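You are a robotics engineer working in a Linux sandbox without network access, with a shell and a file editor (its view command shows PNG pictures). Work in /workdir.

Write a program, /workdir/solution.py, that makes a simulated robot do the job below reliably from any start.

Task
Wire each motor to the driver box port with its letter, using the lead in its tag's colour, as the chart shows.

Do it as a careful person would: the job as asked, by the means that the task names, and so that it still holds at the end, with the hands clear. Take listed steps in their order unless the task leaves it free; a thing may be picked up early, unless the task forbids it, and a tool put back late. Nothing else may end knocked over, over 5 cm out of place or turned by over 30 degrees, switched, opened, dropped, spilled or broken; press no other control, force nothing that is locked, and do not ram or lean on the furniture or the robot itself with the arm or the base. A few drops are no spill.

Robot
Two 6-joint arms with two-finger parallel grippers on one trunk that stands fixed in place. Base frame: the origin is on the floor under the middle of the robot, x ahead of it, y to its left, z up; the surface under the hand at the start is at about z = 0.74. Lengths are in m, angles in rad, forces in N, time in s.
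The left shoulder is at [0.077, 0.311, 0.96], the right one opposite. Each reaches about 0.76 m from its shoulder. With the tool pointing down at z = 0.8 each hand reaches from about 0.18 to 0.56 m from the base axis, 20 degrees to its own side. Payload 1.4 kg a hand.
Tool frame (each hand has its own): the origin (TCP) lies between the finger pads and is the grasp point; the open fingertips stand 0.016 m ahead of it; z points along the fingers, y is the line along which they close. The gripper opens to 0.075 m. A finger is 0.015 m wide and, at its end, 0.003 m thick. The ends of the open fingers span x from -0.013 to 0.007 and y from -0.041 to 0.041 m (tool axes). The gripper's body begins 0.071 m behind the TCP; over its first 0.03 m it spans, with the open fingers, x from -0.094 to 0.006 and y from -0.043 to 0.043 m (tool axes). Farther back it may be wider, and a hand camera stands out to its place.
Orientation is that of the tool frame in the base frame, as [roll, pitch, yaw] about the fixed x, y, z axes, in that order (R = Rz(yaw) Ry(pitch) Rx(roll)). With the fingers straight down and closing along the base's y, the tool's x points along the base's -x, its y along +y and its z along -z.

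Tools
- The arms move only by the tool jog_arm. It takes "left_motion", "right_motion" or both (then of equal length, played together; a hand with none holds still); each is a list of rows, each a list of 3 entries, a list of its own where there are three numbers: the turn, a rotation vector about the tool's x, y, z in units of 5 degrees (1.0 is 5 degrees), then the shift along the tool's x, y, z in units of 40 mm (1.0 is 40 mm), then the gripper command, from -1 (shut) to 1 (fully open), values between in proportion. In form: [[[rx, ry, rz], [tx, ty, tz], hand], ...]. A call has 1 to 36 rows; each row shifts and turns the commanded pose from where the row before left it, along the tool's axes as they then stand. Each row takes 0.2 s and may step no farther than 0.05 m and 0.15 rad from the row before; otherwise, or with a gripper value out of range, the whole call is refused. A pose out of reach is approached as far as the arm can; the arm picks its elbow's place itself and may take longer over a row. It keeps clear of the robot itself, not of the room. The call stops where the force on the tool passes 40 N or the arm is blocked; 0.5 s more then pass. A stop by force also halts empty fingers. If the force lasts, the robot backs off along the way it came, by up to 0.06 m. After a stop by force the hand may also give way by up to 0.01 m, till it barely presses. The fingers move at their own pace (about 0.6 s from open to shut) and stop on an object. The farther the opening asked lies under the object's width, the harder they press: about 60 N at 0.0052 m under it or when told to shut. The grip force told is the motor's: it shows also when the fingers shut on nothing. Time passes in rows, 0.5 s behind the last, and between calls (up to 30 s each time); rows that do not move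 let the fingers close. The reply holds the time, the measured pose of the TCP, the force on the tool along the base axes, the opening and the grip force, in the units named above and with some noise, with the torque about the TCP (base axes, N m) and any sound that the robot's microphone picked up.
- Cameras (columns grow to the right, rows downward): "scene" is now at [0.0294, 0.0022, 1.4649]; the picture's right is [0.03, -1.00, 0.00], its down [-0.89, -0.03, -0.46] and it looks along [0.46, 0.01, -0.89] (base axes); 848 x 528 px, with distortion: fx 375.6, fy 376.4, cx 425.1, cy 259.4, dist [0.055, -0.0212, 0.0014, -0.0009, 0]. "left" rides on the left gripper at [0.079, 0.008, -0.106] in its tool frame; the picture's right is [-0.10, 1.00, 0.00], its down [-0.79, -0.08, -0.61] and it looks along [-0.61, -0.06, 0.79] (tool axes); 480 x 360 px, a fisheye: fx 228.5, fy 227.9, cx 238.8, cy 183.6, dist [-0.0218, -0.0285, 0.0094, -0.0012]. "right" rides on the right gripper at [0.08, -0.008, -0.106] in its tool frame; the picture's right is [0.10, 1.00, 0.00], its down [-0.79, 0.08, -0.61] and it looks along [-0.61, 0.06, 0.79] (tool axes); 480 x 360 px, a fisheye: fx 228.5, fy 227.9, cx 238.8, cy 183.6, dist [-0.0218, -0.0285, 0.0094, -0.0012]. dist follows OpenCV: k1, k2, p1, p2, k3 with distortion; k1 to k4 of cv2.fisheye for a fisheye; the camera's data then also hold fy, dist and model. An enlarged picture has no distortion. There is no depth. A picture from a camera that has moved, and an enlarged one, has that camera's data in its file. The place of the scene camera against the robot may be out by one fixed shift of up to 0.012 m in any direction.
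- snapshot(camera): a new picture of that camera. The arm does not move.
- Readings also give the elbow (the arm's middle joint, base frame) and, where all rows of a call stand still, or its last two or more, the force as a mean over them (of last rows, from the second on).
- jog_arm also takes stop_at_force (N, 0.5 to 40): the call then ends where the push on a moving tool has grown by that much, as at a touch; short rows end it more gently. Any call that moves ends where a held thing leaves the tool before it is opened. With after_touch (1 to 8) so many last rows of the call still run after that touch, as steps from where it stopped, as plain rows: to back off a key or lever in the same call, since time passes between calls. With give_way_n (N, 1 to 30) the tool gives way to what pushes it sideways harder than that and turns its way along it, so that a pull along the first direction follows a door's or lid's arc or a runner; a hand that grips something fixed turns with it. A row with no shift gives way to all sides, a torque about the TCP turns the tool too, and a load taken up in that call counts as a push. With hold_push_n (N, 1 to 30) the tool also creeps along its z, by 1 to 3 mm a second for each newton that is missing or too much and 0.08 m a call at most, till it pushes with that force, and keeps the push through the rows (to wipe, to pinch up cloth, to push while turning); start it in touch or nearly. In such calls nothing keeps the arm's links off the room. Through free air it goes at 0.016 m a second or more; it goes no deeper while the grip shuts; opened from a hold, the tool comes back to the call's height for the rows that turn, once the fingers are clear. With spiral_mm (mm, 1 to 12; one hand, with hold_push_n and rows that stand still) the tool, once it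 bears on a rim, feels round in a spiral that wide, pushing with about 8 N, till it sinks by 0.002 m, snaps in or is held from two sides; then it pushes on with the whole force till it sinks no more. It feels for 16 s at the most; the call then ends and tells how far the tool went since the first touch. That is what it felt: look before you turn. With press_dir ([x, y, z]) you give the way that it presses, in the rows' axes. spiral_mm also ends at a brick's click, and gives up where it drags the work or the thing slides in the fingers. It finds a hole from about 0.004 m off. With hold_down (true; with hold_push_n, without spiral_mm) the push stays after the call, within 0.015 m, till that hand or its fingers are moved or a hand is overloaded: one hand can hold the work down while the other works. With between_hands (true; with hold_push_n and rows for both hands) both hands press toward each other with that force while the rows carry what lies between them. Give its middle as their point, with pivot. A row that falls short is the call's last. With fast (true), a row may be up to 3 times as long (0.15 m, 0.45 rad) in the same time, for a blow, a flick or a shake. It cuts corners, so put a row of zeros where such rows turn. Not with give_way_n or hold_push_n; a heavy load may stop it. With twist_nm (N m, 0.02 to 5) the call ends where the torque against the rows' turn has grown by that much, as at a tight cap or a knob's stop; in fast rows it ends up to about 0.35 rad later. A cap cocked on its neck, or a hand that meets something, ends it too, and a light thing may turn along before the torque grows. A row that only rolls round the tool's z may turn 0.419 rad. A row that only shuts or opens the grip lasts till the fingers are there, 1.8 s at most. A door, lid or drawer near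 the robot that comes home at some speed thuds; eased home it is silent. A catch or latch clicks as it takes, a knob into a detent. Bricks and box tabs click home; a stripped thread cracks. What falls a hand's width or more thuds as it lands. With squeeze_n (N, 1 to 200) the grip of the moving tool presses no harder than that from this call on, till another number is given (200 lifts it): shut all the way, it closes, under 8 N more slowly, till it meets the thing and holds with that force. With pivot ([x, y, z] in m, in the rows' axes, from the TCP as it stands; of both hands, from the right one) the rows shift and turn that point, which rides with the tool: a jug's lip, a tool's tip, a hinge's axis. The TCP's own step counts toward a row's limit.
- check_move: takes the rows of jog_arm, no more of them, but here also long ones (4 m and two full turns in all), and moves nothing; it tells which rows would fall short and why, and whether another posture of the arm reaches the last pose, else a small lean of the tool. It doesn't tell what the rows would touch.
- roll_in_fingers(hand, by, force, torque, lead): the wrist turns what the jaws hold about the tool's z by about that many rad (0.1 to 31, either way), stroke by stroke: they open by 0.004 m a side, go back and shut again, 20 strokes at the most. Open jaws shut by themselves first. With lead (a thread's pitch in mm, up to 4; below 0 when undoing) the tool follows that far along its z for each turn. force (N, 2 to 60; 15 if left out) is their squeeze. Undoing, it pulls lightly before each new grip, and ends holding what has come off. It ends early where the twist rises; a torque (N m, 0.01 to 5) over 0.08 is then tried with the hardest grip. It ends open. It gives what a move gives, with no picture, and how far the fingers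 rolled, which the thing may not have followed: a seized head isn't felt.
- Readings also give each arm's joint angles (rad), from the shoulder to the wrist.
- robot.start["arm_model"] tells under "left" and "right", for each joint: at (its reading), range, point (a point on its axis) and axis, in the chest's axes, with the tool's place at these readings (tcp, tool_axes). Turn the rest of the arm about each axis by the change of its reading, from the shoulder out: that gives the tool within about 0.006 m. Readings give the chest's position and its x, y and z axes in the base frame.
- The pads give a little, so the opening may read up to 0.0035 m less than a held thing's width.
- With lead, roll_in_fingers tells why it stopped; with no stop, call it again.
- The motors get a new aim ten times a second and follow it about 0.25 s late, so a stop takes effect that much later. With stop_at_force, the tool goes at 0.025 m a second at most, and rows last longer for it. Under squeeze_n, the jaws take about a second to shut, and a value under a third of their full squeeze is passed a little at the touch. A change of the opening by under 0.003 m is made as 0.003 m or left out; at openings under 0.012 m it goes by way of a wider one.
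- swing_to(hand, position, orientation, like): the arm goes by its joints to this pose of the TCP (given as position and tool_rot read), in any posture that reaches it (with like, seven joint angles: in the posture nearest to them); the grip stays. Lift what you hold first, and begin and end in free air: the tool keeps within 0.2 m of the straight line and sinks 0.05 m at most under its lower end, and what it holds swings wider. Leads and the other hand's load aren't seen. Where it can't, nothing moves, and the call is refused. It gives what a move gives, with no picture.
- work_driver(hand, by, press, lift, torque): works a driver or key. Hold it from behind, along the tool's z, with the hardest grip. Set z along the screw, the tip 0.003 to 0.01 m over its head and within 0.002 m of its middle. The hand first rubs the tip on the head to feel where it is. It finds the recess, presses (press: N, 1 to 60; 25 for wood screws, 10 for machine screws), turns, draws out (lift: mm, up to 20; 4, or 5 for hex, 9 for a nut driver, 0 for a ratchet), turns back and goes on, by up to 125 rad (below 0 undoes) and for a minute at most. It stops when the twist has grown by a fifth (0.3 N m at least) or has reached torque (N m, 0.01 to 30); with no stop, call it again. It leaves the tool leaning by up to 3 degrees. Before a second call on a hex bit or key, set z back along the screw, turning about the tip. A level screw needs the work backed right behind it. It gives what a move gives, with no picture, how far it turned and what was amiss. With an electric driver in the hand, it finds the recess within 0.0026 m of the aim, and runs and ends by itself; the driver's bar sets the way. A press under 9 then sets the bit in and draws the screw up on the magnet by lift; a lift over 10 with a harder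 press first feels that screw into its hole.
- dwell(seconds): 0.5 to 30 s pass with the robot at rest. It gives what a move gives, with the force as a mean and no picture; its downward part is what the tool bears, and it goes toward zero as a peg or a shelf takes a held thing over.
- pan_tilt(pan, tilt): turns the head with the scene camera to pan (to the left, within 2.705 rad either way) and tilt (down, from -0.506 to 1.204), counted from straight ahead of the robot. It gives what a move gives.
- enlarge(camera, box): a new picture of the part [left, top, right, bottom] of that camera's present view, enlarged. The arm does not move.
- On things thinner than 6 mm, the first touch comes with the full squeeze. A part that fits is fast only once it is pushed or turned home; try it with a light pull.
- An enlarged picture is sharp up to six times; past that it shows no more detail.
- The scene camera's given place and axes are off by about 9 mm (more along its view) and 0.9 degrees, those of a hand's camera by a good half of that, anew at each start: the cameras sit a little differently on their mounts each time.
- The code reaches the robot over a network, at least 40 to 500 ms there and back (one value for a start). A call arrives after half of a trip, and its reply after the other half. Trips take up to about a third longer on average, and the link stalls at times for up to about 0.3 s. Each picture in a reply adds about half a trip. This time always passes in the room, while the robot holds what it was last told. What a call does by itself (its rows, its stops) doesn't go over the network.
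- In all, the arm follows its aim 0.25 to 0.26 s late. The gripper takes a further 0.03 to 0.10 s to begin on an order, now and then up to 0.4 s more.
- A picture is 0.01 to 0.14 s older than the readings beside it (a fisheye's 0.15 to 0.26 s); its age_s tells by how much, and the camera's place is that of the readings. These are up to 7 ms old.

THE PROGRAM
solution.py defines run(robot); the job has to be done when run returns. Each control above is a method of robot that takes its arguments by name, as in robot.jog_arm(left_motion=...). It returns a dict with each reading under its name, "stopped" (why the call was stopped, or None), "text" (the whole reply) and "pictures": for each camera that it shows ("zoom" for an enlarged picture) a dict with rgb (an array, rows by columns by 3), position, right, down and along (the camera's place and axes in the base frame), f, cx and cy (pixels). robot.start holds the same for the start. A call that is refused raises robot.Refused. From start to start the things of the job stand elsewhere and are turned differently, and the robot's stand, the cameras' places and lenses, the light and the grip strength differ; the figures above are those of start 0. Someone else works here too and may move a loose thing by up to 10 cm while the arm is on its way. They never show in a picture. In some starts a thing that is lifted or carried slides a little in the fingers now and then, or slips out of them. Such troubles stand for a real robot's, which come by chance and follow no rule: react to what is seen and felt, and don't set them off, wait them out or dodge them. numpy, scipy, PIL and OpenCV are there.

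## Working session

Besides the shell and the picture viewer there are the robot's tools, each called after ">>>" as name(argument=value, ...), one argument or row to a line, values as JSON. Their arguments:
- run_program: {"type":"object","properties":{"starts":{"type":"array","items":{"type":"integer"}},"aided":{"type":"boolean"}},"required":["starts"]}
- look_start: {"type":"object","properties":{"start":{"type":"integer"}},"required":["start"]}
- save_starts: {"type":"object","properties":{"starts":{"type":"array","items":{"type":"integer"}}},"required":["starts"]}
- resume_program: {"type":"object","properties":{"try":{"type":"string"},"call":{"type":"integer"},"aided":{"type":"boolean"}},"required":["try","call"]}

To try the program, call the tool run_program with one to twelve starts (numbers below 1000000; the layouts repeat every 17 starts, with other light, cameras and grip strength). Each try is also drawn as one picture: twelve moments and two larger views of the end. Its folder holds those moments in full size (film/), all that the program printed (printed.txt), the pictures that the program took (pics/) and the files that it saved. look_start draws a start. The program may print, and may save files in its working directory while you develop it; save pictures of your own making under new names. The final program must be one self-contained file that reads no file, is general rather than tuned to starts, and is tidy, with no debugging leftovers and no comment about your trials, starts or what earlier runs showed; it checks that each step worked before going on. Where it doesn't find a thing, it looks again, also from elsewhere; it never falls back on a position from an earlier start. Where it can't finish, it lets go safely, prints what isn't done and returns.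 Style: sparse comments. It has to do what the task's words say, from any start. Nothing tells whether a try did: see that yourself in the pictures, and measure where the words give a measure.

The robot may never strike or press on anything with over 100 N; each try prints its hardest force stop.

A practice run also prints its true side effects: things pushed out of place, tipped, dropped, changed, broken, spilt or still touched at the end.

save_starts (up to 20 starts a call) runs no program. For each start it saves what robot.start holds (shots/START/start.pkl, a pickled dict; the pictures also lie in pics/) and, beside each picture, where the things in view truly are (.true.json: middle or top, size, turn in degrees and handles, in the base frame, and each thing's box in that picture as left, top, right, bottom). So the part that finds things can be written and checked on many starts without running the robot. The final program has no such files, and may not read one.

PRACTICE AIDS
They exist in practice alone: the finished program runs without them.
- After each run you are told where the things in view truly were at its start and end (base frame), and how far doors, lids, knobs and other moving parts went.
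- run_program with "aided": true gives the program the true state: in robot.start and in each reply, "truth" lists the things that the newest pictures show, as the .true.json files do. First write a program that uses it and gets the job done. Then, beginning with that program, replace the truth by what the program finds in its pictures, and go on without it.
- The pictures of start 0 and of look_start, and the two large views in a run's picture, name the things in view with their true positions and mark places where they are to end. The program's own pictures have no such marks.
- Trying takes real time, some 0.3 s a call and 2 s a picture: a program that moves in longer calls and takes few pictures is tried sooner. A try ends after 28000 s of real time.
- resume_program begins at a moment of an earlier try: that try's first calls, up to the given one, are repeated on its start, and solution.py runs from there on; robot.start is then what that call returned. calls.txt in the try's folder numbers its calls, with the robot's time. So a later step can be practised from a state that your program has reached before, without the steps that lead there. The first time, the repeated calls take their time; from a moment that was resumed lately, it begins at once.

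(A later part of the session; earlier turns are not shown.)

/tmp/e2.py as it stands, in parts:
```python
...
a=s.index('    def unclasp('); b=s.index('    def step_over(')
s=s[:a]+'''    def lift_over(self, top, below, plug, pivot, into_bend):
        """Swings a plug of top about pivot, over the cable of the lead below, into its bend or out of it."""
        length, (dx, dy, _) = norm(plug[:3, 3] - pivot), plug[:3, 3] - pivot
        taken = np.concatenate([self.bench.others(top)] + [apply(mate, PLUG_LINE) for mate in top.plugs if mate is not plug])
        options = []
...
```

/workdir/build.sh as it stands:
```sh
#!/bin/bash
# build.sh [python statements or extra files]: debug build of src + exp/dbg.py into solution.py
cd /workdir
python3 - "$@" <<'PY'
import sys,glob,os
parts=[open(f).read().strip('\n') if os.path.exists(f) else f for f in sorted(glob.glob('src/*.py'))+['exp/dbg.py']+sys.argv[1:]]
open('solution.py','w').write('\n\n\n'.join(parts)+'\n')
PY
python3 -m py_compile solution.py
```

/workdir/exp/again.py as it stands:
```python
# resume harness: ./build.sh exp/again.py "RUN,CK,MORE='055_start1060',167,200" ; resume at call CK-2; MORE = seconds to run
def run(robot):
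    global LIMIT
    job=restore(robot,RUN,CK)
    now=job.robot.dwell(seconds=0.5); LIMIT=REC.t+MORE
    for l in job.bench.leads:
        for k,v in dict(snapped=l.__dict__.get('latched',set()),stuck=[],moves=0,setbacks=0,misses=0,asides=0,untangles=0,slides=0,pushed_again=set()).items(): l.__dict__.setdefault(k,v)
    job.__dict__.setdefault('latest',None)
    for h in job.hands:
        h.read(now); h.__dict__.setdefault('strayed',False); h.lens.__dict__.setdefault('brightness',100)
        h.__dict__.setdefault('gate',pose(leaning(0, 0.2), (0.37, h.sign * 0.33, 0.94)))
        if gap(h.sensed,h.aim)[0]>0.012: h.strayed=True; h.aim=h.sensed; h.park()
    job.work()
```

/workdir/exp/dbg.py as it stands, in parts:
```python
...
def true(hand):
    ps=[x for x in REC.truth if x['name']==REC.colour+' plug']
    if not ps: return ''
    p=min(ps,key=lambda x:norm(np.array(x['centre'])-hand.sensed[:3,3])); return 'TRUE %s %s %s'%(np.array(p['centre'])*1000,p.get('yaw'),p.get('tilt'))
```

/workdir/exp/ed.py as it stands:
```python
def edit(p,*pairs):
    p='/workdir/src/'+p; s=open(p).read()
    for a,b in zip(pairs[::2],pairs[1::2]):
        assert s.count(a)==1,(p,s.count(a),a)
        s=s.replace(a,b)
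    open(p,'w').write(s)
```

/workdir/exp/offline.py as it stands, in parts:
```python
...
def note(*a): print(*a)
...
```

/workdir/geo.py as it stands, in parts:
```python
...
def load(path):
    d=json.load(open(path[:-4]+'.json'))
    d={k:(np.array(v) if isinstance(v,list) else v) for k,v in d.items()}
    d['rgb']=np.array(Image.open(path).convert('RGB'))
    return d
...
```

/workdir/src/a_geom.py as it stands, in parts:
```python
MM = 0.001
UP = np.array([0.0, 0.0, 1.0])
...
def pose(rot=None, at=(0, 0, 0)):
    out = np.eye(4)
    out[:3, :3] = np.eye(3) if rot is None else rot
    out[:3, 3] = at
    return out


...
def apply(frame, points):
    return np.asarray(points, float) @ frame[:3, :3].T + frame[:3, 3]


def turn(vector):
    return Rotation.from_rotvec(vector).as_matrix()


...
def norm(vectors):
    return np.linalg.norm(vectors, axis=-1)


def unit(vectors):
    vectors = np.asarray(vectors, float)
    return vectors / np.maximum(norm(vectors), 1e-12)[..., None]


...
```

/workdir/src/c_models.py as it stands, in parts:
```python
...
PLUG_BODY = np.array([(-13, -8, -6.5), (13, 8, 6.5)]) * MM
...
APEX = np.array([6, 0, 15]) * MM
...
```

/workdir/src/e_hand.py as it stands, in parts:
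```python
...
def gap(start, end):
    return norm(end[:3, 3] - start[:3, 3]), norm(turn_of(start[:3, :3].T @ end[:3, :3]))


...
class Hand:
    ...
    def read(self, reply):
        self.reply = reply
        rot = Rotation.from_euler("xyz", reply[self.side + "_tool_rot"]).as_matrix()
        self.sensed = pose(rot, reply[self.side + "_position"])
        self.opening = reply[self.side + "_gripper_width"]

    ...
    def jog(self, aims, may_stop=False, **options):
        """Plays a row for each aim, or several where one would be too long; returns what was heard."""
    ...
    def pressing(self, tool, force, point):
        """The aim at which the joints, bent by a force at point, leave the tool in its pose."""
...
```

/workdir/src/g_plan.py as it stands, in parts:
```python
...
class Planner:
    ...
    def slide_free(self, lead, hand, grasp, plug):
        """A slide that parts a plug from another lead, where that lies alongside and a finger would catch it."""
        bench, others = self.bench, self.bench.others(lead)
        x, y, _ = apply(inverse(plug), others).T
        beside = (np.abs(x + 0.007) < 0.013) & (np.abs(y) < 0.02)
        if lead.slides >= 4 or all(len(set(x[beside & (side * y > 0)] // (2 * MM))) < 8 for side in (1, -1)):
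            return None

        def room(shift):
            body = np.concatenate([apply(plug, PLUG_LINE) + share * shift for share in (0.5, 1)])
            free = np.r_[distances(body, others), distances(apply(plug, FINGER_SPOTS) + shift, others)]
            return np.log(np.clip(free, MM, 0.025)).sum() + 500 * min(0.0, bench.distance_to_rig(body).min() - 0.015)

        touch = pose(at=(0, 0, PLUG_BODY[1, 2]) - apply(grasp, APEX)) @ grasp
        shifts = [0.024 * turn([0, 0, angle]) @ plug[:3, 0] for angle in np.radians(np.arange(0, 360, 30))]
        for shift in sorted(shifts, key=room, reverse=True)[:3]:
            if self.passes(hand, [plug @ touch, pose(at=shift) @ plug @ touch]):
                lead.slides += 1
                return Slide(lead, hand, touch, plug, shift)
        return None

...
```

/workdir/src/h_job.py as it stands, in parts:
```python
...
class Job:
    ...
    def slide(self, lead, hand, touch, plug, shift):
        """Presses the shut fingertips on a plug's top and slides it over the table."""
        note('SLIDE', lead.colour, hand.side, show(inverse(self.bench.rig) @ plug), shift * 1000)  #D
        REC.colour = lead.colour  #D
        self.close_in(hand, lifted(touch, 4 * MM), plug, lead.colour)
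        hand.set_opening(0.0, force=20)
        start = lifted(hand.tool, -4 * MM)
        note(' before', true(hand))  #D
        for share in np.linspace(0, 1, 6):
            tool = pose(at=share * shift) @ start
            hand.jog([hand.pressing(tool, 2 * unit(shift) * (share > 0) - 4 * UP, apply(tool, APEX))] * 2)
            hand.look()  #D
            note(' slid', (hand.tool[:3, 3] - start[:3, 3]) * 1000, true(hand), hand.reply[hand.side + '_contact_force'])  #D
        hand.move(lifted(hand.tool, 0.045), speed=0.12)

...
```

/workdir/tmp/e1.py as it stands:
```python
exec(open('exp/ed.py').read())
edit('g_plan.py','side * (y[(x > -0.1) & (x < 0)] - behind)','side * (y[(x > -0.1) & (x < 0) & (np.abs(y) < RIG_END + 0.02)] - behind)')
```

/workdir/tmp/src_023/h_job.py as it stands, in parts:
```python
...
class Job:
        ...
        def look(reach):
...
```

```bash
cd /workdir && cut -c1-170 runs/056_start1060/log.txt | grep -v "offset\|near\| rig \|short" | head -34; cat > exp/t72.py <<'E'
# t72.py run lo hi -> hand pictures of a debug run
from PIL import Image,ImageDraw
import glob,sys
fs=[f for f in sorted(glob.glob(f'/workdir/runs/{sys.argv[1]}/p/*')) if int(sys.argv[2])<=int(f.split('/')[-1][:4])<=int(sys.argv[3])][:16]
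W=Image.new('RGB',(1600,300*((len(fs)+3)//4)))
for k,f in enumerate(fs):
    im=Image.open(f); im.thumbnail((400,300)); ImageDraw.Draw(im).text((3,3),f.split('/')[-1],fill='yellow'); W.paste(im,(k%4*400,k//4*300))
W.save('/workdir/tmp/a.png')
E
python3 exp/t72.py 056_start1060 170 205
```

```text
[170 248s] CHECKPOINT 170 
[170 248s] plug blue [-89.8  82.3   6.4] [-1.9 -0.1 30.9] 0.93 0.96
[170 248s] plug blue [-57.7 -23.7   6.3] [-0.2  2.8 -2.3] 0.95 0.94
[171 248s] CARRY blue right None [-57.7 -23.7   6.5] [ 0.   0.  -2.3] [-57.7 -23.7  55. ] [ 0.   0.  -2.3] [-80. -66.  55.] [  0.   0. -25.] [-80. -66.  23.] [  0.   0. -
[173 256s]  seen [-1.3  2.3 -1.4] [-0.2  4.   0.5] 1.00 0.95
[175 258s]  plug 1.00 0.91 [-0.1  4.2 -1.6] miss [-3.   2.1 16.2]
[179 262s]  plug 1.00 0.81 [-0.2  3.8 -2.2] miss [ 0.1 -0.7 -0.9]
[182 265s]   held [-0.1  0.   1. ] [-0.2 -0.4  0. ] 1.00 39 0.0149
[189 275s] CHECKPOINT 189 
[189 275s] plug blue [-89.9  82.2   6.4] [-2.2  0.1 31.5] 0.97 0.96
[189 275s] plug blue [-76.8 -63.7   6.3] [  2.   -0.2 -18.2] 0.94 0.94
[190 275s] SLIDE blue left [-89.9  82.2   6.5] [ 0.   0.  31.5] [-0.8 24.   0. ]
[192 283s]  seen [-4.  -2.9  1.6] [-2.1  1.5  0.8] 1.00 0.93
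[194 285s]  plug 1.00 0.93 [-2.1  1.8 32.4] miss [-1.5 -3.  18.1]
[196 287s]  plug 1.00 0.90 [-1.9  1.8 32.7] miss [-1.9 -1.4  0.3]
[197 290s]  before TRUE [420.  82. 746.] -58.0 90
[199 291s]  slid [-1.1  0.4  1.3] TRUE [420.  82. 746.] -58.0 90 [0.2, -1.2, 6.8]
[201 293s]  slid [-0.9  2.5  1. ] TRUE [420.  83. 746.] -59.0 90 [-0.8, -3.1, 6.5]
[203 294s]  slid [-0.6  3.3  1.1] TRUE [420.  83. 746.] -59.0 90 [-0.7, -4.0, 7.4]
[205 296s]  slid [0.4 7.5 1.5] TRUE [421.  86. 746.] -58.0 90 [-0.4, -3.3, 5.8]
[207 297s]  slid [ 1.4 10.2  1.5] TRUE [422.  89. 746.] -58.0 90 [0.4, -4.9, 5.2]
[209 299s]  slid [ 2.5 15.6  1.7] TRUE [423.  93. 746.] -57.0 90 [0.4, -4.2, 4.3]
[213 304s] CHECKPOINT 213 
[213 304s] plug blue [-87.5  95.    6.3] [-2.9 -0.  35.4] 0.94 0.95
[213 304s] plug blue [-76.8 -63.7   6.3] [  1.9  -0.4 -18.2] 0.95 0.94
[214 304s] CARRY blue left -0.019 [-87.5  95.    6.5] [ 0.   0.  35.4] [-87.5  95.   55. ] [ 0.   0.  35.4] [-80.   1.  55.] [0. 0. 0.] [-58. -19.  36.] [0. 0. 0.]
[216 312s]  seen [-3.9 -2.4  0.7] [-2.   2.1  1.7] 1.00 0.93
[218 314s]  plug 1.00 0.93 [-1.9  2.  37.7] miss [-1.8 -2.3 17.7]
[223 319s]  plug 0.98 0.86 [-1.6  2.1 39.1] miss [-1.2 -2.7  2.2]
[228 323s]  plug 0.98 0.83 [-1.4  2.2 39.4] miss [-1.4 -2.8  1.7]
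[231 326s]   held [-2.3 -0.1  1.1] [0.2 0.9 0. ] 0.92 35 0.0149
[234 329s]   held [-2.4 -0.1  1.1] [ 0.7  1.1 -0. ] 0.92 35 0.0149
[234 329s]   place [-38.9   4.8  -3.9] [ 2.   0.6 -0.4] TRUE [460. -14. 770.] -90.0 91
[237 333s]   held [-0.3 -0.1  0.8] [0.1 0.6 0. ] 0.97 38 0.0149
```

View /workdir/tmp/a.png

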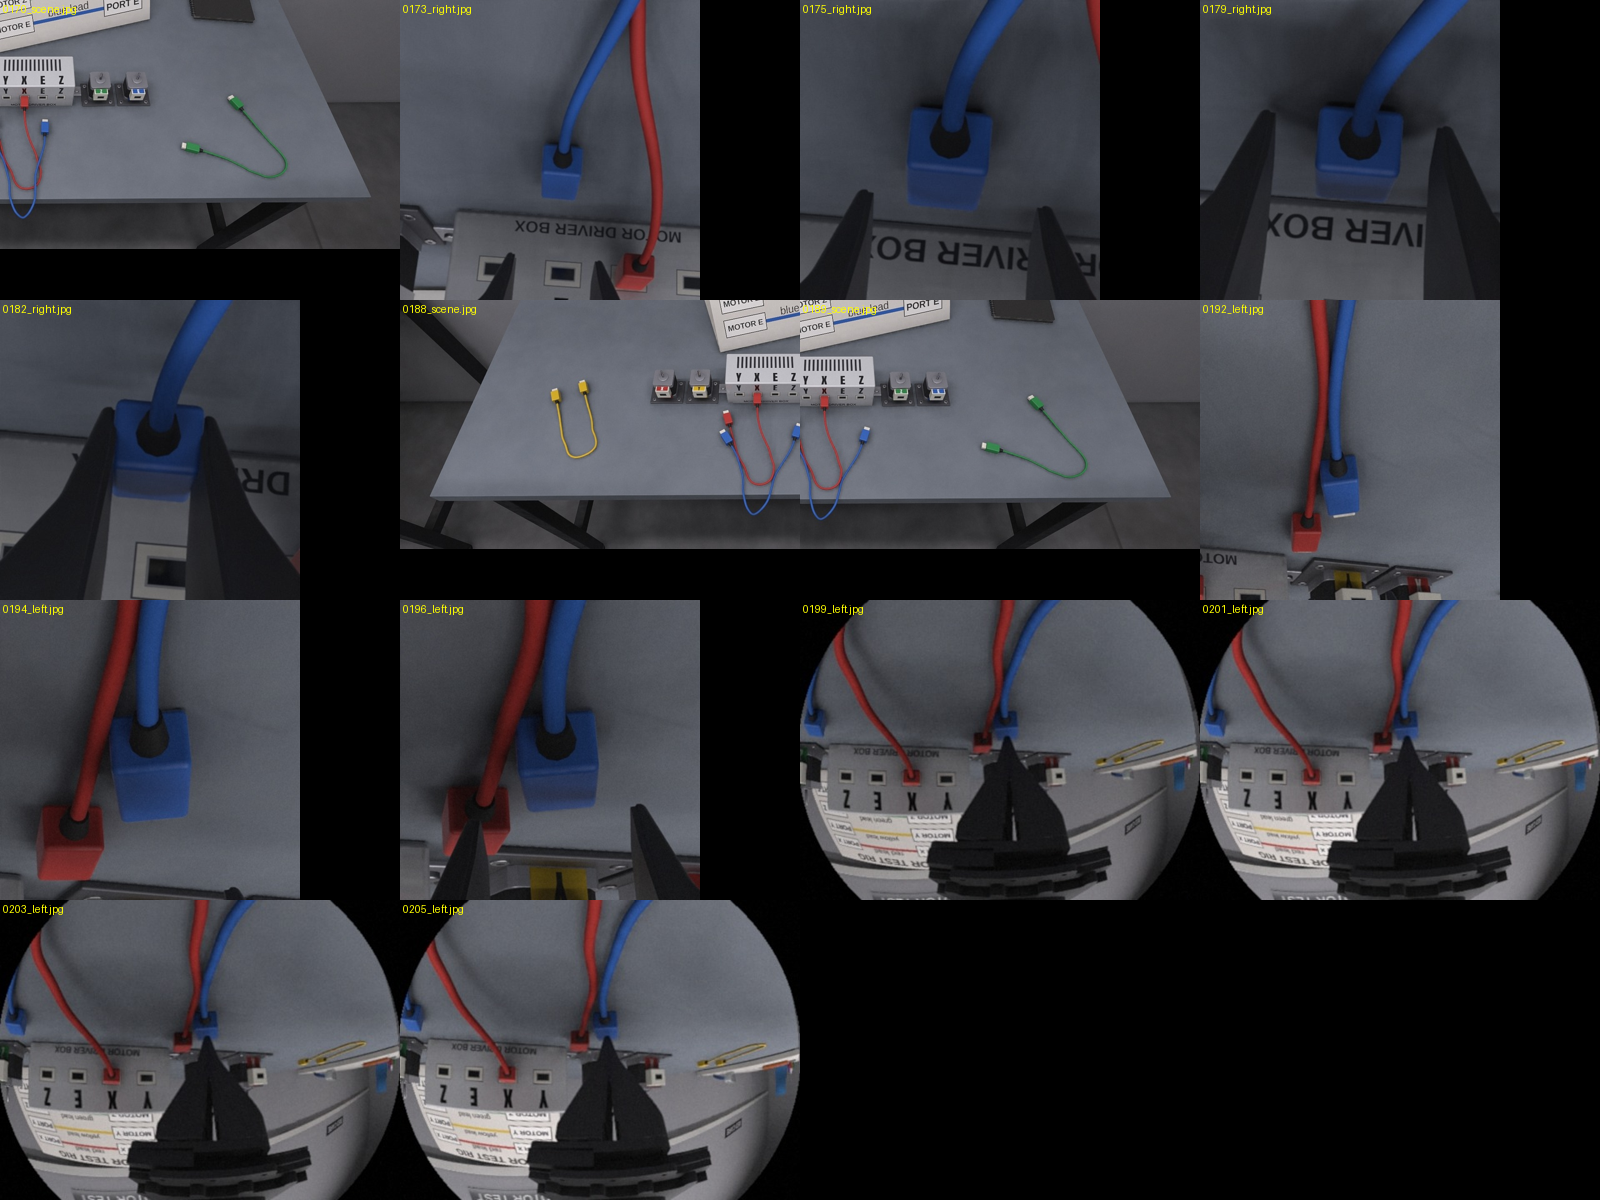

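```bash
cd /workdir; python3 - <<'E'
exec(open('exp/ed.py').read())
edit('h_job.py','''        for share in np.linspace(0, 1, 6):
            tool = pose(at=share * shift) @ start
            hand.jog([hand.pressing(tool, 2 * unit(shift) * (share > 0) - 4 * UP, apply(tool, APEX))] * 2)
            hand.look()  #D
            note(' slid', (hand.tool[:3, 3] - start[:3, 3]) * 1000, true(hand), hand.reply[hand.side + '_contact_force'])  #D
''','''        for share in np.arange(0, 2, 0.25):
            tool = pose(at=share * shift) @ start
            hand.jog([hand.pressing(tool, -3 * UP, apply(tool, APEX))])
            hand.look()  #D
            note(' slid', (hand.tool[:3, 3] - start[:3, 3]) * 1000, true(hand), hand.reply[hand.side + '_contact_force'])  #D
            if (hand.tool[:3, 3] - tool[:3, 3]) @ shift > (1 - share) * shift @ shift:
                break
''')
edit('h_job.py','''            if (hand.tool[:3, 3] - tool[:3, 3]) @ shift > (1 - share) * shift @ shift:''','''            if gap(start, hand.tool)[0] > norm(shift):''')
E
cat > exp/t73.py <<'E'
import pickle,numpy as np
R=pickle.load(open('/workdir/tmp/around.pkl','rb'))
def m(p,w):
    x,y,_=np.concatenate([v for k,v in p['pts'].items() if k!=p['colour']]).T*1000
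    b=(abs(x+7)<13)&(abs(y)<w)
    return max(len(set(x[b&(s*y>0)]//2)) for s in (1,-1))
for w in (20,21,22,23,24):
    print(w,[sum(m(p,w)>=t for p in R) for t in (5,6,7,8,9,10)])
for p in R:
    if 0<m(p,22)<9 or (m(p,22)>=9 and m(p,20)<8): print(p['run'][:3],p['run'][9:],p['ck'],m(p,20),m(p,22),len(p['looks']),p['fail'][-22:],end=' | ')
E
python3 exp/t73.py
```

```text
20 [42, 40, 34, 27, 26, 24]
21 [43, 41, 36, 30, 28, 25]
22 [44, 43, 36, 31, 28, 26]
23 [46, 44, 37, 33, 31, 28]
24 [47, 45, 38, 34, 31, 29]
032 316 180 2 3 3  | 032 322 144 2 3 3  | 032 333 606 0 1 3  | 033 342 166 6 6 3  | 033 350 251 3 4 3  | 033 356 116 7 8 5  | 033 359 170 6 6 3  | 033 367 185 3 4 3  | 033 367 216 4 4 3  | 033 367 247 2 2 3  | 038 511 147 0 3 3  | 038 514 284 3 13 3  | 038 514 380 3 3 3  | 038 517 620 7 7 3 ot go into its socket  | 038 517 771 7 7 3 ot go into its socket  | 038 517 917 6 6 3 ot go into its socket  | 038 517 1067 6 6 3 ot go into its socket  | 038 517 1438 7 7 3  | 039 613 639 3 3 4 ot go into its socket  | 039 614 215 4 5 3  | 039 620 464 7 7 5  | 044 741 204 4 4 3  | 044 741 238 0 1 3  | 044 741 275 4 4 3  | 044 747 129 6 8 3  | 044 758 213 2 3 3  | 044 764 110 7 8 3  | 044 764 177 0 4 3  | 044 775 207 7 7 3  | 044 775 263 2 2 3  | 044 792 219 1 1 3  | 044 809 194 6 6 3  | 044 826 196 5 6 3  | 045 928 214 5 6 5  | 045 962 224 0 2 3  | 055 1132 216 1 3 3  | 
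```

```bash
cd /workdir && sed -i 's/(np.abs(x + 0.007) < 0.013) \& (np.abs(y) < 0.02)/(np.abs(x + 0.007) < 0.013) \& (np.abs(y) < 0.022)/' src/g_plan.py && grep -c "np.abs(y) < 0.022" src/g_plan.py; python3 exp/steps.py 055_start1043 | sed -n 6,10p | cut -c1-100; ./build.sh exp/again.py "RUN,CK,MORE='055_start1043',$(python3 exp/steps.py 055_start1043 | sed -n 9p | cut -d' ' -f1),130"; tail -1 solution.py
```

```text
1
99 CARRY red right 0.019 (-76,-214,-54)>(-58,19,0)
136 TOW blue left (-17,302,-131)>(-187,302,-130)
150 CARRY blue left (-24,263,19)>(-80,-56,-45)
167 CARRY blue left -0.019 (-49,170,39)>(-58,-19,0)
202 CARRY blue right -0.22 (-35,-74,0)>(-58,-220,0)
RUN,CK,MORE='055_start1043',167,130
```

>>> resume_program(
  try="053_start1043",
  call=203,
  aided=true,
)

```text
start 1043: the program ran to its end; ended at 423 s after 161 calls; force stops 0; side effects: none; picture: runs/057_start1043/film.png
truly, at the start (base frame, m): red lead middle [0.512, -0.297, 0.744]; red plug middle [0.609, -0.266, 0.746], turned -89.0 degrees; red plug middle [0.613, -0.318, 0.746], turned -85.0 degrees; yellow lead middle [0.446, 0.399, 0.743]; yellow plug middle [0.526, 0.465, 0.746], turned -68.0 degrees; yellow plug middle [0.549, 0.409, 0.746], turned -68.0 degrees; green lead middle [0.484, -0.358, 0.744]; green plug middle [0.556, -0.432, 0.746], turned -119.0 degrees; green plug middle [0.586, -0.379, 0.747], turned -118.0 degrees; blue lead middle [0.558, 0.284, 0.743]; blue plug middle [0.664, 0.265, 0.746], turned -75.0 degrees; blue plug middle [0.649, 0.322, 0.746], turned -75.0 degrees
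truly, at the end (base frame, m): red lead middle [0.389, 0.026, 0.751]; red plug middle [0.47, 0.079, 0.746], turned -77.0 degrees; red plug middle [0.497, 0.019, 0.776], turned -90.0 degrees; yellow lead middle [0.446, 0.399, 0.743]; yellow plug middle [0.526, 0.465, 0.746], turned -68.0 degrees; yellow plug middle [0.549, 0.409, 0.746], turned -68.0 degrees; green lead middle [0.395, -0.448, 0.743]; green plug middle [0.514, -0.443, 0.746], turned -64.0 degrees; green plug middle [0.399, -0.32, 0.746], turned -16.0 degrees; blue lead middle [0.414, -0.114, 0.761]; blue plug middle [0.497, -0.22, 0.776], turned -90.0 degrees; blue plug middle [0.497, -0.019, 0.776], turned -90.0 degrees
```

```bash
cd /workdir && cut -c1-150 runs/057_start1043/log.txt | grep -v "offset\|near\| rig \|short\|place\|touched\|pulled" | head -40
```

```text
[170 266s] CHECKPOINT 170 
[170 266s] plug blue [-70.8 -49.2   6.2] [  0.7   5.  -41.8] 0.88 0.95
[170 266s] plug blue [-43.2  95.6   6.4] [ 0.2 -0.3 14.7] 0.91 0.95
[171 266s] SLIDE blue left [-43.2  95.6   6.5] [ 0.   0.  14.7] [-6.3 23.2  0. ]
[173 273s]  seen [-2.8 -4.2  5. ] [-1.3  0.5  0.3] 1.00 0.94
[175 275s]  plug 0.99 0.91 [-0.8  1.  15.5] miss [ 1.2  0.3 17.1]
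[177 276s]  plug 0.99 0.94 [-0.9  0.7 15.3] miss [-0.3  1.3 -0.3]
[178 279s]  before TRUE [467.  95. 746.] -76.0 90
[180 280s]  slid [-1.2  0.8  0.6] TRUE [467.  95. 746.] -76.0 90 [2.5, -3.0, 2.7]
[182 281s]  slid [-0.5  2.2  1. ] TRUE [467.  95. 746.] -76.0 90 [-1.5, -0.5, -0.1]
[184 282s]  slid [-0.6  3.3  1.2] TRUE [467.  95. 746.] -76.0 90 [1.6, -4.4, 3.0]
[186 283s]  slid [-0.8  4.5  1.6] TRUE [467.  96. 746.] -76.0 90 [2.0, -4.5, 2.9]
[188 284s]  slid [-1.8  9.   2.1] TRUE [466.  99. 747.] -74.0 90 [4.5, -5.3, 0.0]
[190 285s]  slid [-3.5 15.5  2.8] TRUE [466. 102. 748.] -74.0 90 [1.0, -3.1, 3.2]
[192 286s]  slid [-14.9  34.9  -9.3] TRUE [466. 102. 746.] -72.0 90 [-0.5, -1.2, 3.1]
[196 291s] CHECKPOINT 196 
[196 291s] plug blue [-70.1 -47.7   6.2] [  1.4   5.1 -40.2] 0.91 0.94
[196 291s] plug blue [-44.4 101.8   6.4] [-0.5 -0.4 17.8] 0.94 0.94
[197 291s] SLIDE blue left [-44.4 101.8   6.5] [ 0.   0.  17.8] [-7.6 22.8  0. ]
[199 298s]  seen [-2.8 -4.8  3.9] [-1.9  0.4  0.7] 1.00 0.94
[201 299s]  plug 1.00 0.93 [-1.3  0.7 19.3] miss [ 1.5  0.2 16.1]
[203 300s]  plug 1.00 0.94 [-1.5  0.5 19.2] miss [-1.8  0.2 -1.4]
[204 303s]  before TRUE [466. 102. 746.] -72.0 90
[206 304s]  slid [-1.9  0.3  0.7] TRUE [466. 102. 746.] -72.0 90 [-7.0, 5.5, 7.1]
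[208 305s]  slid [-0.8  2.7  1.3] TRUE [466. 102. 746.] -72.0 90 [0.6, -2.5, 4.7]
[210 306s]  slid [-1.   3.5  1.9] TRUE [466. 102. 746.] -72.0 90 [1.0, -3.5, 3.1]
[212 307s]  slid [-0.9  5.   1.4] TRUE [466. 102. 746.] -72.0 90 [1.3, -4.4, 5.4]
[214 308s]  slid [-1.6  8.8  2.2] TRUE [465. 105. 747.] -71.0 90 [1.0, -3.2, 1.9]
[216 309s]  slid [-3.1 13.8  2.7] TRUE [465. 108. 747.] -70.0 90 [2.7, -3.2, 2.7]
[218 310s]  slid [-11.9  29.6  -2.8] TRUE [465. 108. 746.] -69.0 90 [0.5, -1.0, 1.1]
[222 315s] CHECKPOINT 222 
[222 315s] plug blue [-69.8 -47.2   6.2] [  1.    5.1 -40. ] 0.92 0.95
[222 315s] plug blue [-45.2 108.3   6.4] [-1.  -0.6 20.3] 0.94 0.94
[223 315s] SLIDE blue left [-45.2 108.3   6.5] [ 0.   0.  20.3] [-8.5 22.4  0. ]
[225 321s]  seen [-1.1 -3.6  3.7] [-1.8  0.3  1. ] 1.00 0.93
[227 323s]  plug 1.00 0.93 [-1.3  0.9 21.9] miss [ 3.9  0.5 17.1]
[229 324s]  plug 1.00 0.87 [-1.1  0.6 21.9] miss [-0.   0.3  0.1]
[230 327s]  before TRUE [465. 108. 746.] -69.0 90
[232 328s]  slid [-0.6  1.7  1.8] TRUE [465. 108. 746.] -69.0 90 [4.1, -4.3, 2.1]
[234 329s]  slid [-0.7  2.1  1.7] TRUE [465. 108. 746.] -69.0 90 [0.5, -2.0, 5.2]
```

```bash
cd /workdir; python3 - <<'E'
exec(open('exp/ed.py').read())
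edit('g_plan.py','''        touch = pose(at=(0, 0, PLUG_BODY[1, 2]) - apply(grasp, APEX)) @ grasp
        shifts = [0.024 * turn([0, 0, angle]) @ plug[:3, 0] for angle in np.radians(np.arange(0, 360, 30))]
        for shift in sorted(shifts, key=room, reverse=True)[:3]:
''','''        shifts = [0.024 * turn([0, 0, angle]) @ plug[:3, 0] for angle in np.radians(np.arange(0, 360, 30))]
        for shift in sorted(shifts, key=room, reverse=True)[:3]:
            spot = PLUG_BODY[1, 2] * UP - 4.5 * MM * unit(shift) @ plug[:3, :3]  # behind the middle, lest it tip over
            touch = pose(at=spot - apply(grasp, APEX)) @ grasp
''')
edit('h_job.py','-3 * UP, apply(tool, APEX)','-4 * UP, apply(tool, APEX)')
E
./build.sh exp/again.py "RUN,CK,MORE='055_start1043',167,40"
```

```text
(no output)
```

>>> resume_program(
  try="053_start1043",
  call=203,
  aided=true,
)

```text
start 1043: the program ran to its end; ended at 335 s after 66 calls; force stops 0; side effects: none; picture: runs/058_start1043/film.png
truly, at the start (base frame, m): red lead middle [0.512, -0.297, 0.744]; red plug middle [0.609, -0.266, 0.746], turned -89.0 degrees; red plug middle [0.613, -0.318, 0.746], turned -85.0 degrees; yellow lead middle [0.446, 0.399, 0.743]; yellow plug middle [0.526, 0.465, 0.746], turned -68.0 degrees; yellow plug middle [0.549, 0.409, 0.746], turned -68.0 degrees; green lead middle [0.484, -0.358, 0.744]; green plug middle [0.556, -0.432, 0.746], turned -119.0 degrees; green plug middle [0.586, -0.379, 0.747], turned -118.0 degrees; blue lead middle [0.558, 0.284, 0.743]; blue plug middle [0.664, 0.265, 0.746], turned -75.0 degrees; blue plug middle [0.649, 0.322, 0.746], turned -75.0 degrees
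truly, at the end (base frame, m): red lead middle [0.389, 0.026, 0.75]; red plug middle [0.47, 0.079, 0.746], turned -77.0 degrees; red plug middle [0.497, 0.019, 0.776], turned -90.0 degrees; yellow lead middle [0.446, 0.399, 0.743]; yellow plug middle [0.526, 0.465, 0.746], turned -68.0 degrees; yellow plug middle [0.549, 0.409, 0.746], turned -68.0 degrees; green lead middle [0.395, -0.448, 0.743]; green plug middle [0.514, -0.443, 0.746], turned -64.0 degrees; green plug middle [0.399, -0.32, 0.746], turned -16.0 degrees; blue lead middle [0.402, -0.015, 0.754]; blue plug middle [0.489, -0.073, 0.746], turned -94.0 degrees; blue plug middle [0.497, -0.019, 0.776], turned -90.0 degrees
```

```bash
cd /workdir && cut -c1-130 runs/058_start1043/log.txt | grep -v "offset\|near\| rig \|short\|place\|touched\|pulled" | head -28; python3 - <<'E'
from PIL import Image,ImageDraw
import glob
fs=[f for f in sorted(glob.glob('/workdir/runs/058_start1043/p/*_left.jpg')) if 178<int(f.split('/')[-1][:4])<197][:8]
W=Image.new('RGB',(1600,600))
for k,f in enumerate(fs):
    im=Image.open(f).crop((190,110,290,185)).resize((400,300),Image.BICUBIC); ImageDraw.Draw(im).text((3,3),f.split('/')[-1],fill='yellow'); W.paste(im,(k%4*400,k//4*300))
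W.save('/workdir/tmp/a.png')
E
```

```text
[170 266s] CHECKPOINT 170 
[170 266s] plug blue [-70.6 -49.2   6.2] [  1.    4.8 -41.5] 0.93 0.95
[170 266s] plug blue [-43.3  95.6   6.4] [ 0.1 -0.5 14.6] 0.92 0.95
[171 266s] SLIDE blue left [-43.3  95.6   6.5] [ 0.   0.  14.6] [-6.2 23.2  0. ]
[173 273s]  seen [-3.3 -4.8  5. ] [-0.5  0.5  0.7] 1.00 0.92
[175 274s]  plug 1.00 0.91 [-1.3  1.1 15.4] miss [ 2.   0.5 16.3]
[177 276s]  plug 0.98 0.94 [-1.3  0.9 15.4] miss [-0.4 -1.1  0.3]
[178 278s]  before TRUE [467.  95. 746.] -76.0 90
[180 279s]  slid [-2.   0.   0.1] TRUE [467.  95. 746.] -76.0 90 [0.1, -0.4, 6.0]
[182 280s]  slid [-1.2  1.8  0.7] TRUE [467.  95. 746.] -76.0 90 [3.8, -4.8, 1.2]
[184 281s]  slid [-1.5  2.9  0.6] TRUE [467.  95. 746.] -76.0 90 [-4.2, 2.5, 5.8]
[186 282s]  slid [-1.4  3.8  1. ] TRUE [467.  96. 746.] -76.0 90 [1.2, -4.7, 5.1]
[188 283s]  slid [-2.9  8.9  1.5] TRUE [466.  99. 746.] -74.0 90 [3.0, -3.7, 2.0]
[190 284s]  slid [-4.1 13.3  1.8] TRUE [465. 103. 746.] -72.0 90 [2.8, -5.1, 1.2]
[192 285s]  slid [-5.9 19.3  1.5] TRUE [463. 109. 746.] -69.0 90 [2.1, -4.6, 2.0]
[194 286s]  slid [-7.7 24.   1.5] TRUE [461. 114. 746.] -67.0 90 [1.5, -4.4, 1.8]
[198 291s] CHECKPOINT 198 
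[198 291s] plug blue [-70.4 -47.9   6.2] [  0.6   5.2 -41. ] 0.93 0.94
[198 291s] plug blue [-51.3 119.2   6.3] [-2.2 -0.2 27.3] 0.95 0.95
[199 291s] CARRY blue left -0.019 [-51.3 119.2   6.5] [ 0.   0.  27.3] [-51.3 119.2  55. ] [ 0.   0.  27.3] [-80.   1.  55.] [0. 0
[201 298s]  seen [-2.7 -3.4  3. ] [-1.8  1.1  1. ] 1.00 0.92
[203 299s]  plug 1.00 0.92 [-2.   1.3 29. ] miss [ 0.5 -1.8 17.8]
[205 301s]  plug 0.95 0.73 [-1.9  1.1 29.5] miss [ 0.9 -1.  -0.3]
[208 303s]   held [-1.6  0.1  0.8] [ 0.3 -0.8 -0. ] 1.00 34 0.0148
[211 306s]   held [-0.9  0.   0.7] [ 0.5 -1.  -0.1] 1.00 37 0.0148
[214 308s]   held [-0.7  0.   0.6] [ 1.  -1.1 -0.1] 1.00 37 0.0146
[223 318s]   pushed [-3.1 -0.3  0.2] 11 None TRUE [493. -19. 776.] -90.0 89 False
[225 324s]    SAYS ['heard: snap']
```

View /workdir/tmp/a.png

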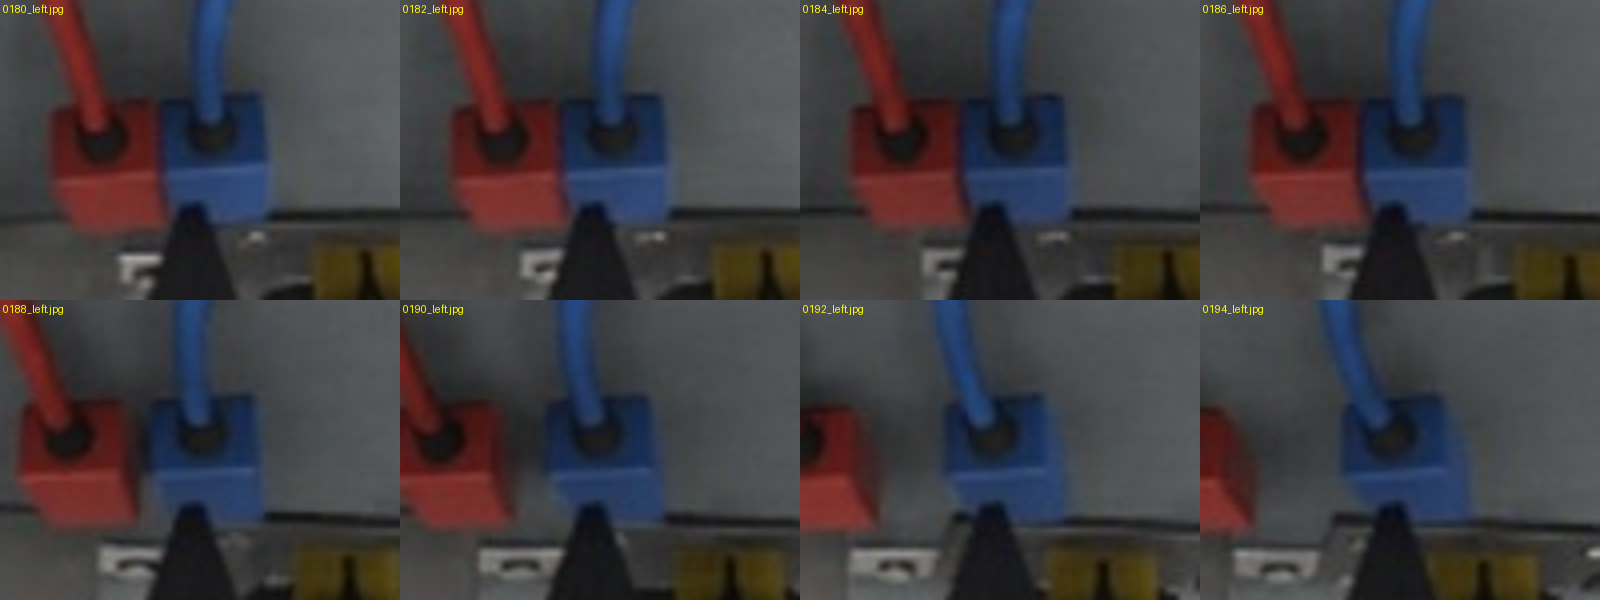

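```bash
cd /workdir; python3 - <<'E'
exec(open('exp/ed.py').read())
edit('h_job.py','''            hand.look()  #D
''','')
E
for a in 039_start623:202 044_start826:246 044_start758:266 033_start384:247 038_start522:143 038_start517:314 038_start517:402 032_start333:244 039_start626:321; do r=${a%:*}; n=${a#*:}; echo $a $(sed -n "$((n-2)),$((n+1))p" runs/$r/calls.txt | awk '{print $4}'); done; ./build.sh exp/again.py "RUN,CK,MORE='044_start826',246,120"
```

```text
039_start623:202 jog_arm enlarge enlarge check_move
044_start826:246 jog_arm enlarge enlarge check_move
044_start758:266 jog_arm enlarge enlarge check_move
033_start384:247 jog_arm enlarge enlarge check_move
038_start522:143 swing_to enlarge enlarge check_move
038_start517:314 swing_to enlarge enlarge check_move
038_start517:402 jog_arm enlarge enlarge check_move
032_start333:244 jog_arm enlarge enlarge check_move
039_start626:321 jog_arm enlarge enlarge check_move
```

>>> resume_program(
  try="044_start826",
  call=244,
  aided=true,
)

```text
start 826: the program ran to its end; ended at 482 s after 126 calls; force stops 0; side effects: none; picture: runs/059_start826/film.png
truly, at the start (base frame, m): red lead middle [0.567, -0.348, 0.743]; red plug middle [0.663, -0.306, 0.746], turned -119.0 degrees; red plug middle [0.633, -0.358, 0.746], turned -119.0 degrees; yellow lead middle [0.41, 0.277, 0.743]; yellow plug middle [0.493, 0.341, 0.746], turned -70.0 degrees; yellow plug middle [0.514, 0.284, 0.746], turned -70.0 degrees; green lead middle [0.464, -0.456, 0.743]; green plug middle [0.522, -0.541, 0.746], turned -129.0 degrees; green plug middle [0.56, -0.494, 0.746], turned -129.0 degrees; blue lead middle [0.511, 0.161, 0.744]; blue plug middle [0.563, 0.072, 0.746], turned -88.0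 degrees; blue plug middle [0.561, 0.132, 0.746], turned -88.0 degrees
truly, at the end (base frame, m): red lead middle [0.378, -0.114, 0.75]; red plug middle [0.397, -0.018, 0.746], turned -73.0 degrees; red plug middle [0.447, -0.081, 0.776], turned -90.0 degrees; yellow lead middle [0.317, 0.435, 0.743]; yellow plug middle [0.411, 0.389, 0.746], turned -132.0 degrees; yellow plug middle [0.361, 0.338, 0.746], turned -135.0 degrees; green lead middle [0.366, -0.57, 0.743]; green plug middle [0.475, -0.567, 0.746], turned -71.0 degrees; green plug middle [0.435, -0.489, 0.746], turned -61.0 degrees; blue lead middle [0.377, -0.199, 0.76]; blue plug middle [0.447, -0.32, 0.776], turned -90.0 degrees; blue plug middle [0.447, -0.119, 0.776], turned -90.0 degrees
```

```bash
cd /workdir && cut -c1-130 runs/059_start826/log.txt | grep -v "offset\|near\| rig \|short\|place\|touched\|pulled\|pushed\|SAYS" | head -30
```

```text
[249 347s] CHECKPOINT 249 
[249 347s] plug blue [-79.3 -68.5   6.4] [-1.3 -0.3 -1.1] 0.96 0.96
[250 347s] SLIDE blue right [-79.3 -68.5   6.5] [ 0.   0.  -1.1] [12.4 20.6  0. ]
[252 352s]  seen [ 1.8  2.  -1.9] [ 1.9 -0.5  0.8] 0.94 0.93
[254 354s]  plug 0.84 0.95 [ 3.2 -0.1  0. ] miss [ 5.3  1.9 18.2]
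[256 356s]  plug 0.71 0.92 [4.3 0.1 2.4] miss [ 0.6 -0.   0.3]
[257 358s]  before TRUE [ 380. -168.  747.] -91.0 90
[258 359s]  slid [-1.9  0.7  2.1] TRUE [ 380. -168.  746.] -91.0 90 [-3.7, -3.3, 10.4]
[259 360s]  slid [-1.5  1.1  1.8] TRUE [ 381. -168.  746.] -91.0 90 [-6.7, -4.0, 13.3]
[260 361s]  slid [-0.8  2.2  1.9] TRUE [ 381. -168.  746.] -91.0 90 [-7.6, -4.7, 13.8]
[261 362s]  slid [0.6 3.3 2.1] TRUE [ 382. -167.  746.] -91.0 90 [-7.8, -5.8, 12.7]
[262 362s]  slid [2.7 4.4 2. ] TRUE [ 385. -166.  746.] -91.0 90 [-10.3, -5.1, 18.8]
[263 363s]  slid [5.6 6.2 2. ] TRUE [ 388. -165.  746.] -92.0 90 [-9.3, -6.2, 18.8]
[264 364s]  slid [9.6 8.5 2. ] TRUE [ 392. -163.  746.] -92.0 90 [-10.4, -8.1, 18.2]
[265 365s]  slid [12.4 10.5  2. ] TRUE [ 394. -162.  746.] -92.0 90 [-9.2, -5.7, 18.9]
[269 370s] CHECKPOINT 269 
[269 370s] plug blue [-64.6 -61.2   6.3] [-2.7 -0.5 -1. ] 0.92 0.95
[270 370s] SLIDE blue right [-64.6 -61.2   6.5] [ 0.  0. -1.] [-11.7  21.    0. ]
[272 375s]  seen [ 1.   2.3 -1.7] [ 1.2 -0.6  1.5] 1.00 0.93
[274 377s]  plug 0.98 0.93 [-0.1 -0.3 -0. ] miss [ 4.7  2.2 18.5]
[276 378s]  plug 0.79 0.91 [ 2.1 -0.5  1.8] miss [-0.3 -1.4  1.4]
[277 381s]  before TRUE [ 395. -161.  747.] -90.0 90
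[278 382s]  slid [-3.  -0.1  0.3] TRUE [ 395. -161.  746.] -90.0 90 [-1.5, -0.1, 11.4]
[279 383s]  slid [-3.1  0.9  0.7] TRUE [ 395. -161.  746.] -90.0 90 [-1.9, -2.0, 6.0]
[280 384s]  slid [-4.7  3.7  0.7] TRUE [ 395. -160.  746.] -89.0 90 [-2.8, -5.1, 8.9]
[281 384s]  slid [-5.7  5.5  0.7] TRUE [ 394. -159.  746.] -89.0 90 [-0.1, -3.1, 4.5]
[282 385s]  slid [-8.4 11.2  0.8] TRUE [ 392. -155.  746.] -86.0 90 [0.2, -2.8, 3.4]
[283 386s]  slid [-10.7  15.2   0.5] TRUE [ 391. -152.  746.] -84.0 90 [-3.8, -6.7, 7.4]
[284 387s]  slid [-12.9  19.2   0.9] TRUE [ 388. -148.  746.] -81.0 90 [-0.4, -6.4, 5.8]
[285 388s]  slid [-16.5  24.8   0.7] TRUE [ 385. -143.  746.] -79.0 90 [-0.9, -5.5, 5.2]
```

```bash
cd /workdir; python3 - <<'E'
exec(open('exp/ed.py').read())
edit('g_plan.py','''        shifts = [0.024 * turn([0, 0, angle]) @ plug[:3, 0] for angle in np.radians(np.arange(0, 360, 30))]''','''        shifts = [0.024 * turn([0, 0, angle]) @ plug[:3, 0] for angle in np.radians(np.arange(90, 271, 30))]''')
E
cat > exp/show.sh <<'E'
#!/bin/bash
cut -c1-120 /workdir/runs/$1*/log.txt | grep "SLIDE\|CARRY\|TOW\|SETBACK\|before\|slid\|pop" | awk '/slid/{l=$0;next} {if(l)print l; l=""; print} END{if(l)print l}' | head -${2:-24}
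E
chmod +x exp/show.sh; ./build.sh exp/again.py "RUN,CK,MORE='039_start623',202,100"
```

```text
(no output)
```

>>> resume_program(
  try="039_start623",
  call=200,
  aided=true,
)

```text
start 623: the program ran to its end; ended at 391 s after 99 calls; force stops 0; side effects: none; picture: runs/060_start623/film.png
truly, at the start (base frame, m): red lead middle [0.496, -0.357, 0.743]; red plug middle [0.578, -0.304, 0.746], turned -64.0 degrees; red plug middle [0.604, -0.358, 0.746], turned -64.0 degrees; yellow lead middle [0.351, 0.483, 0.743]; yellow plug middle [0.455, 0.479, 0.746], turned -109.0 degrees; yellow plug middle [0.436, 0.423, 0.746], turned -109.0 degrees; green lead middle [0.349, -0.415, 0.743]; green plug middle [0.444, -0.456, 0.746], turned -96.0 degrees; green plug middle [0.45, -0.396, 0.746], turned -96.0 degrees; blue lead middle [0.421, 0.322, 0.743]; blue plug middle [0.525, 0.316, 0.746], turned -76.0 degrees; blue plug middle [0.511, 0.375, 0.746], turned -76.0 degrees
truly, at the end (base frame, m): red lead middle [0.337, 0.035, 0.751]; red plug middle [0.42, 0.076, 0.746], turned -71.0 degrees; red plug middle [0.447, 0.019, 0.776], turned -89.0 degrees; yellow lead middle [0.344, 0.544, 0.743]; yellow plug middle [0.434, 0.51, 0.746], turned -136.0 degrees; yellow plug middle [0.404, 0.45, 0.746], turned -133.0 degrees; green lead middle [0.306, -0.466, 0.743]; green plug middle [0.416, -0.466, 0.746], turned -73.0 degrees; green plug middle [0.384, -0.408, 0.746], turned -76.0 degrees; blue lead middle [0.361, -0.119, 0.764]; blue plug middle [0.447, -0.019, 0.776], turned 90.0 degrees; blue plug middle [0.447, -0.22, 0.776], turned 90.0 degrees
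```

```bash
cd /workdir && exp/show.sh 060; ./build.sh exp/again.py "RUN,CK,MORE='038_start517',314,150"
```

```text
[206 284s] SLIDE blue left [-47.3  95.8   6.5] [ 0.   0.  13.7] [-5.8 23.3  0. ]
[213 296s]  before TRUE [413.  96. 746.] 104.0 90
[221 303s]  slid [-7.4 26.7 -1.2] TRUE [407. 119. 746.] 110.0 90 [2.0, -3.6, 1.3]
[226 308s] CARRY blue left -0.019 [-55.4 121.8   6.5] [ 0.   0.  20.7] [-55.4 121.8  55. ] [ 0.   0.  20.7] [-80.   1.  
[263 352s] CARRY blue right -0.22 [-36.3 -72.1   6.5] [ 0.   0.  -6.4] [-36.3 -72.1  55. ] [ 0.   0.  -6.4] [ -80. -200.
```

>>> resume_program(
  try="038_start517",
  call=312,
  aided=true,
)

```text
start 517: the program ran to its end; ended at 472 s after 134 calls; force stops 0; side effects: none; picture: runs/061_start517/film.png
truly, at the start (base frame, m): red lead middle [0.573, -0.321, 0.743]; red plug middle [0.676, -0.314, 0.746], turned -103.0 degrees; red plug middle [0.663, -0.373, 0.746], turned -103.0 degrees; yellow lead middle [0.412, 0.503, 0.743]; yellow plug middle [0.512, 0.474, 0.746], turned -123.0 degrees; yellow plug middle [0.479, 0.424, 0.746], turned -123.0 degrees; green lead middle [0.424, -0.5, 0.743]; green plug middle [0.524, -0.474, 0.746], turned -59.0 degrees; green plug middle [0.493, -0.423, 0.746], turned -59.0 degrees; blue lead middle [0.58, 0.343, 0.743]; blue plug middle [0.677, 0.308, 0.746], turned -93.0 degrees; blue plug middle [0.681, 0.368, 0.746], turned -93.0 degrees
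truly, at the end (base frame, m): red lead middle [0.413, 0.12, 0.757]; red plug middle [0.497, 0.22, 0.775], turned -90.0 degrees; red plug middle [0.497, 0.019, 0.776], turned -91.0 degrees; yellow lead middle [0.4, 0.099, 0.759]; yellow plug middle [0.497, 0.142, 0.776], turned -90.0 degrees; yellow plug middle [0.497, 0.057, 0.776], turned -90.0 degrees; green lead middle [0.4, -0.1, 0.758]; green plug middle [0.497, -0.142, 0.776], turned -90.0 degrees; green plug middle [0.497, -0.057, 0.776], turned -90.0 degrees; blue lead middle [0.412, -0.12, 0.758]; blue plug middle [0.497, -0.22, 0.776], turned -90.0 degrees; blue plug middle [0.497, -0.019, 0.776], turned -90.0 degrees
```

```bash
cd /workdir && exp/show.sh 061; ./build.sh exp/again.py "RUN,CK,MORE='038_start517',402,150"
```

```text
[318 333s] SLIDE yellow left [-85.8 225.    6.5] [ 0.   0.  51.7] [-18.8  14.9   0. ]
[326 344s]  before TRUE [420. 229. 746.] -34.0 90
[331 348s]  slid [-22.6  13.7  -7.9] TRUE [392. 245. 746.] -23.0 90 [2.3, -1.7, 0.5]
[336 353s] CARRY yellow left 0.14200000000000002 [-123.3  246.9    6.5] [ 0.   0.  70.7] [-123.3  246.9   55. ] [ 0.   0
[371 390s] CARRY green right -0.057 [ -16.6 -422.5    6.5] [ 0.   0.  32.1] [ -16.6 -422.5   55. ] [ 0.   0.  32.1] [ -3
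[408 432s] CARRY green right -0.14200000000000002 [-110.7 -255.1    6.5] [  0.    0.  -65.6] [-110.7 -255.1   55. ] [  0
```

>>> resume_program(
  try="038_start517",
  call=400,
  aided=true,
)

```text
start 517: the program ran to its end; ended at 603 s after 152 calls; force stops 1, the hardest at 40 N; side effects: none; picture: runs/062_start517/film.png
truly, at the start (base frame, m): red lead middle [0.573, -0.321, 0.743]; red plug middle [0.676, -0.314, 0.746], turned -103.0 degrees; red plug middle [0.663, -0.373, 0.746], turned -103.0 degrees; yellow lead middle [0.412, 0.503, 0.743]; yellow plug middle [0.512, 0.474, 0.746], turned -123.0 degrees; yellow plug middle [0.479, 0.424, 0.746], turned -123.0 degrees; green lead middle [0.424, -0.5, 0.743]; green plug middle [0.524, -0.474, 0.746], turned -59.0 degrees; green plug middle [0.493, -0.423, 0.746], turned -59.0 degrees; blue lead middle [0.58, 0.343, 0.743]; blue plug middle [0.677, 0.308, 0.746], turned -93.0 degrees; blue plug middle [0.681, 0.368, 0.746], turned -93.0 degrees
truly, at the end (base frame, m): red lead middle [0.38, 0.068, 0.75]; red plug middle [0.449, 0.152, 0.747], turned -73.0 degrees; red plug middle [0.496, 0.018, 0.775], turned -87.0 degrees; yellow lead middle [0.351, 0.09, 0.745]; yellow plug middle [0.447, 0.133, 0.747], turned -89.0 degrees; yellow plug middle [0.452, 0.038, 0.746], turned -100.0 degrees; green lead middle [0.424, -0.5, 0.743]; green plug middle [0.524, -0.474, 0.746], turned -59.0 degrees; green plug middle [0.493, -0.423, 0.746], turned -59.0 degrees; blue lead middle [0.412, -0.12, 0.758]; blue plug middle [0.497, -0.22, 0.776], turned -90.0 degrees; blue plug middle [0.497, -0.019, 0.776], turned -90.0 degrees
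Trying again: the fingers do not get around the yellow plug
Trying again: the fingers do not get around the yellow plug
```

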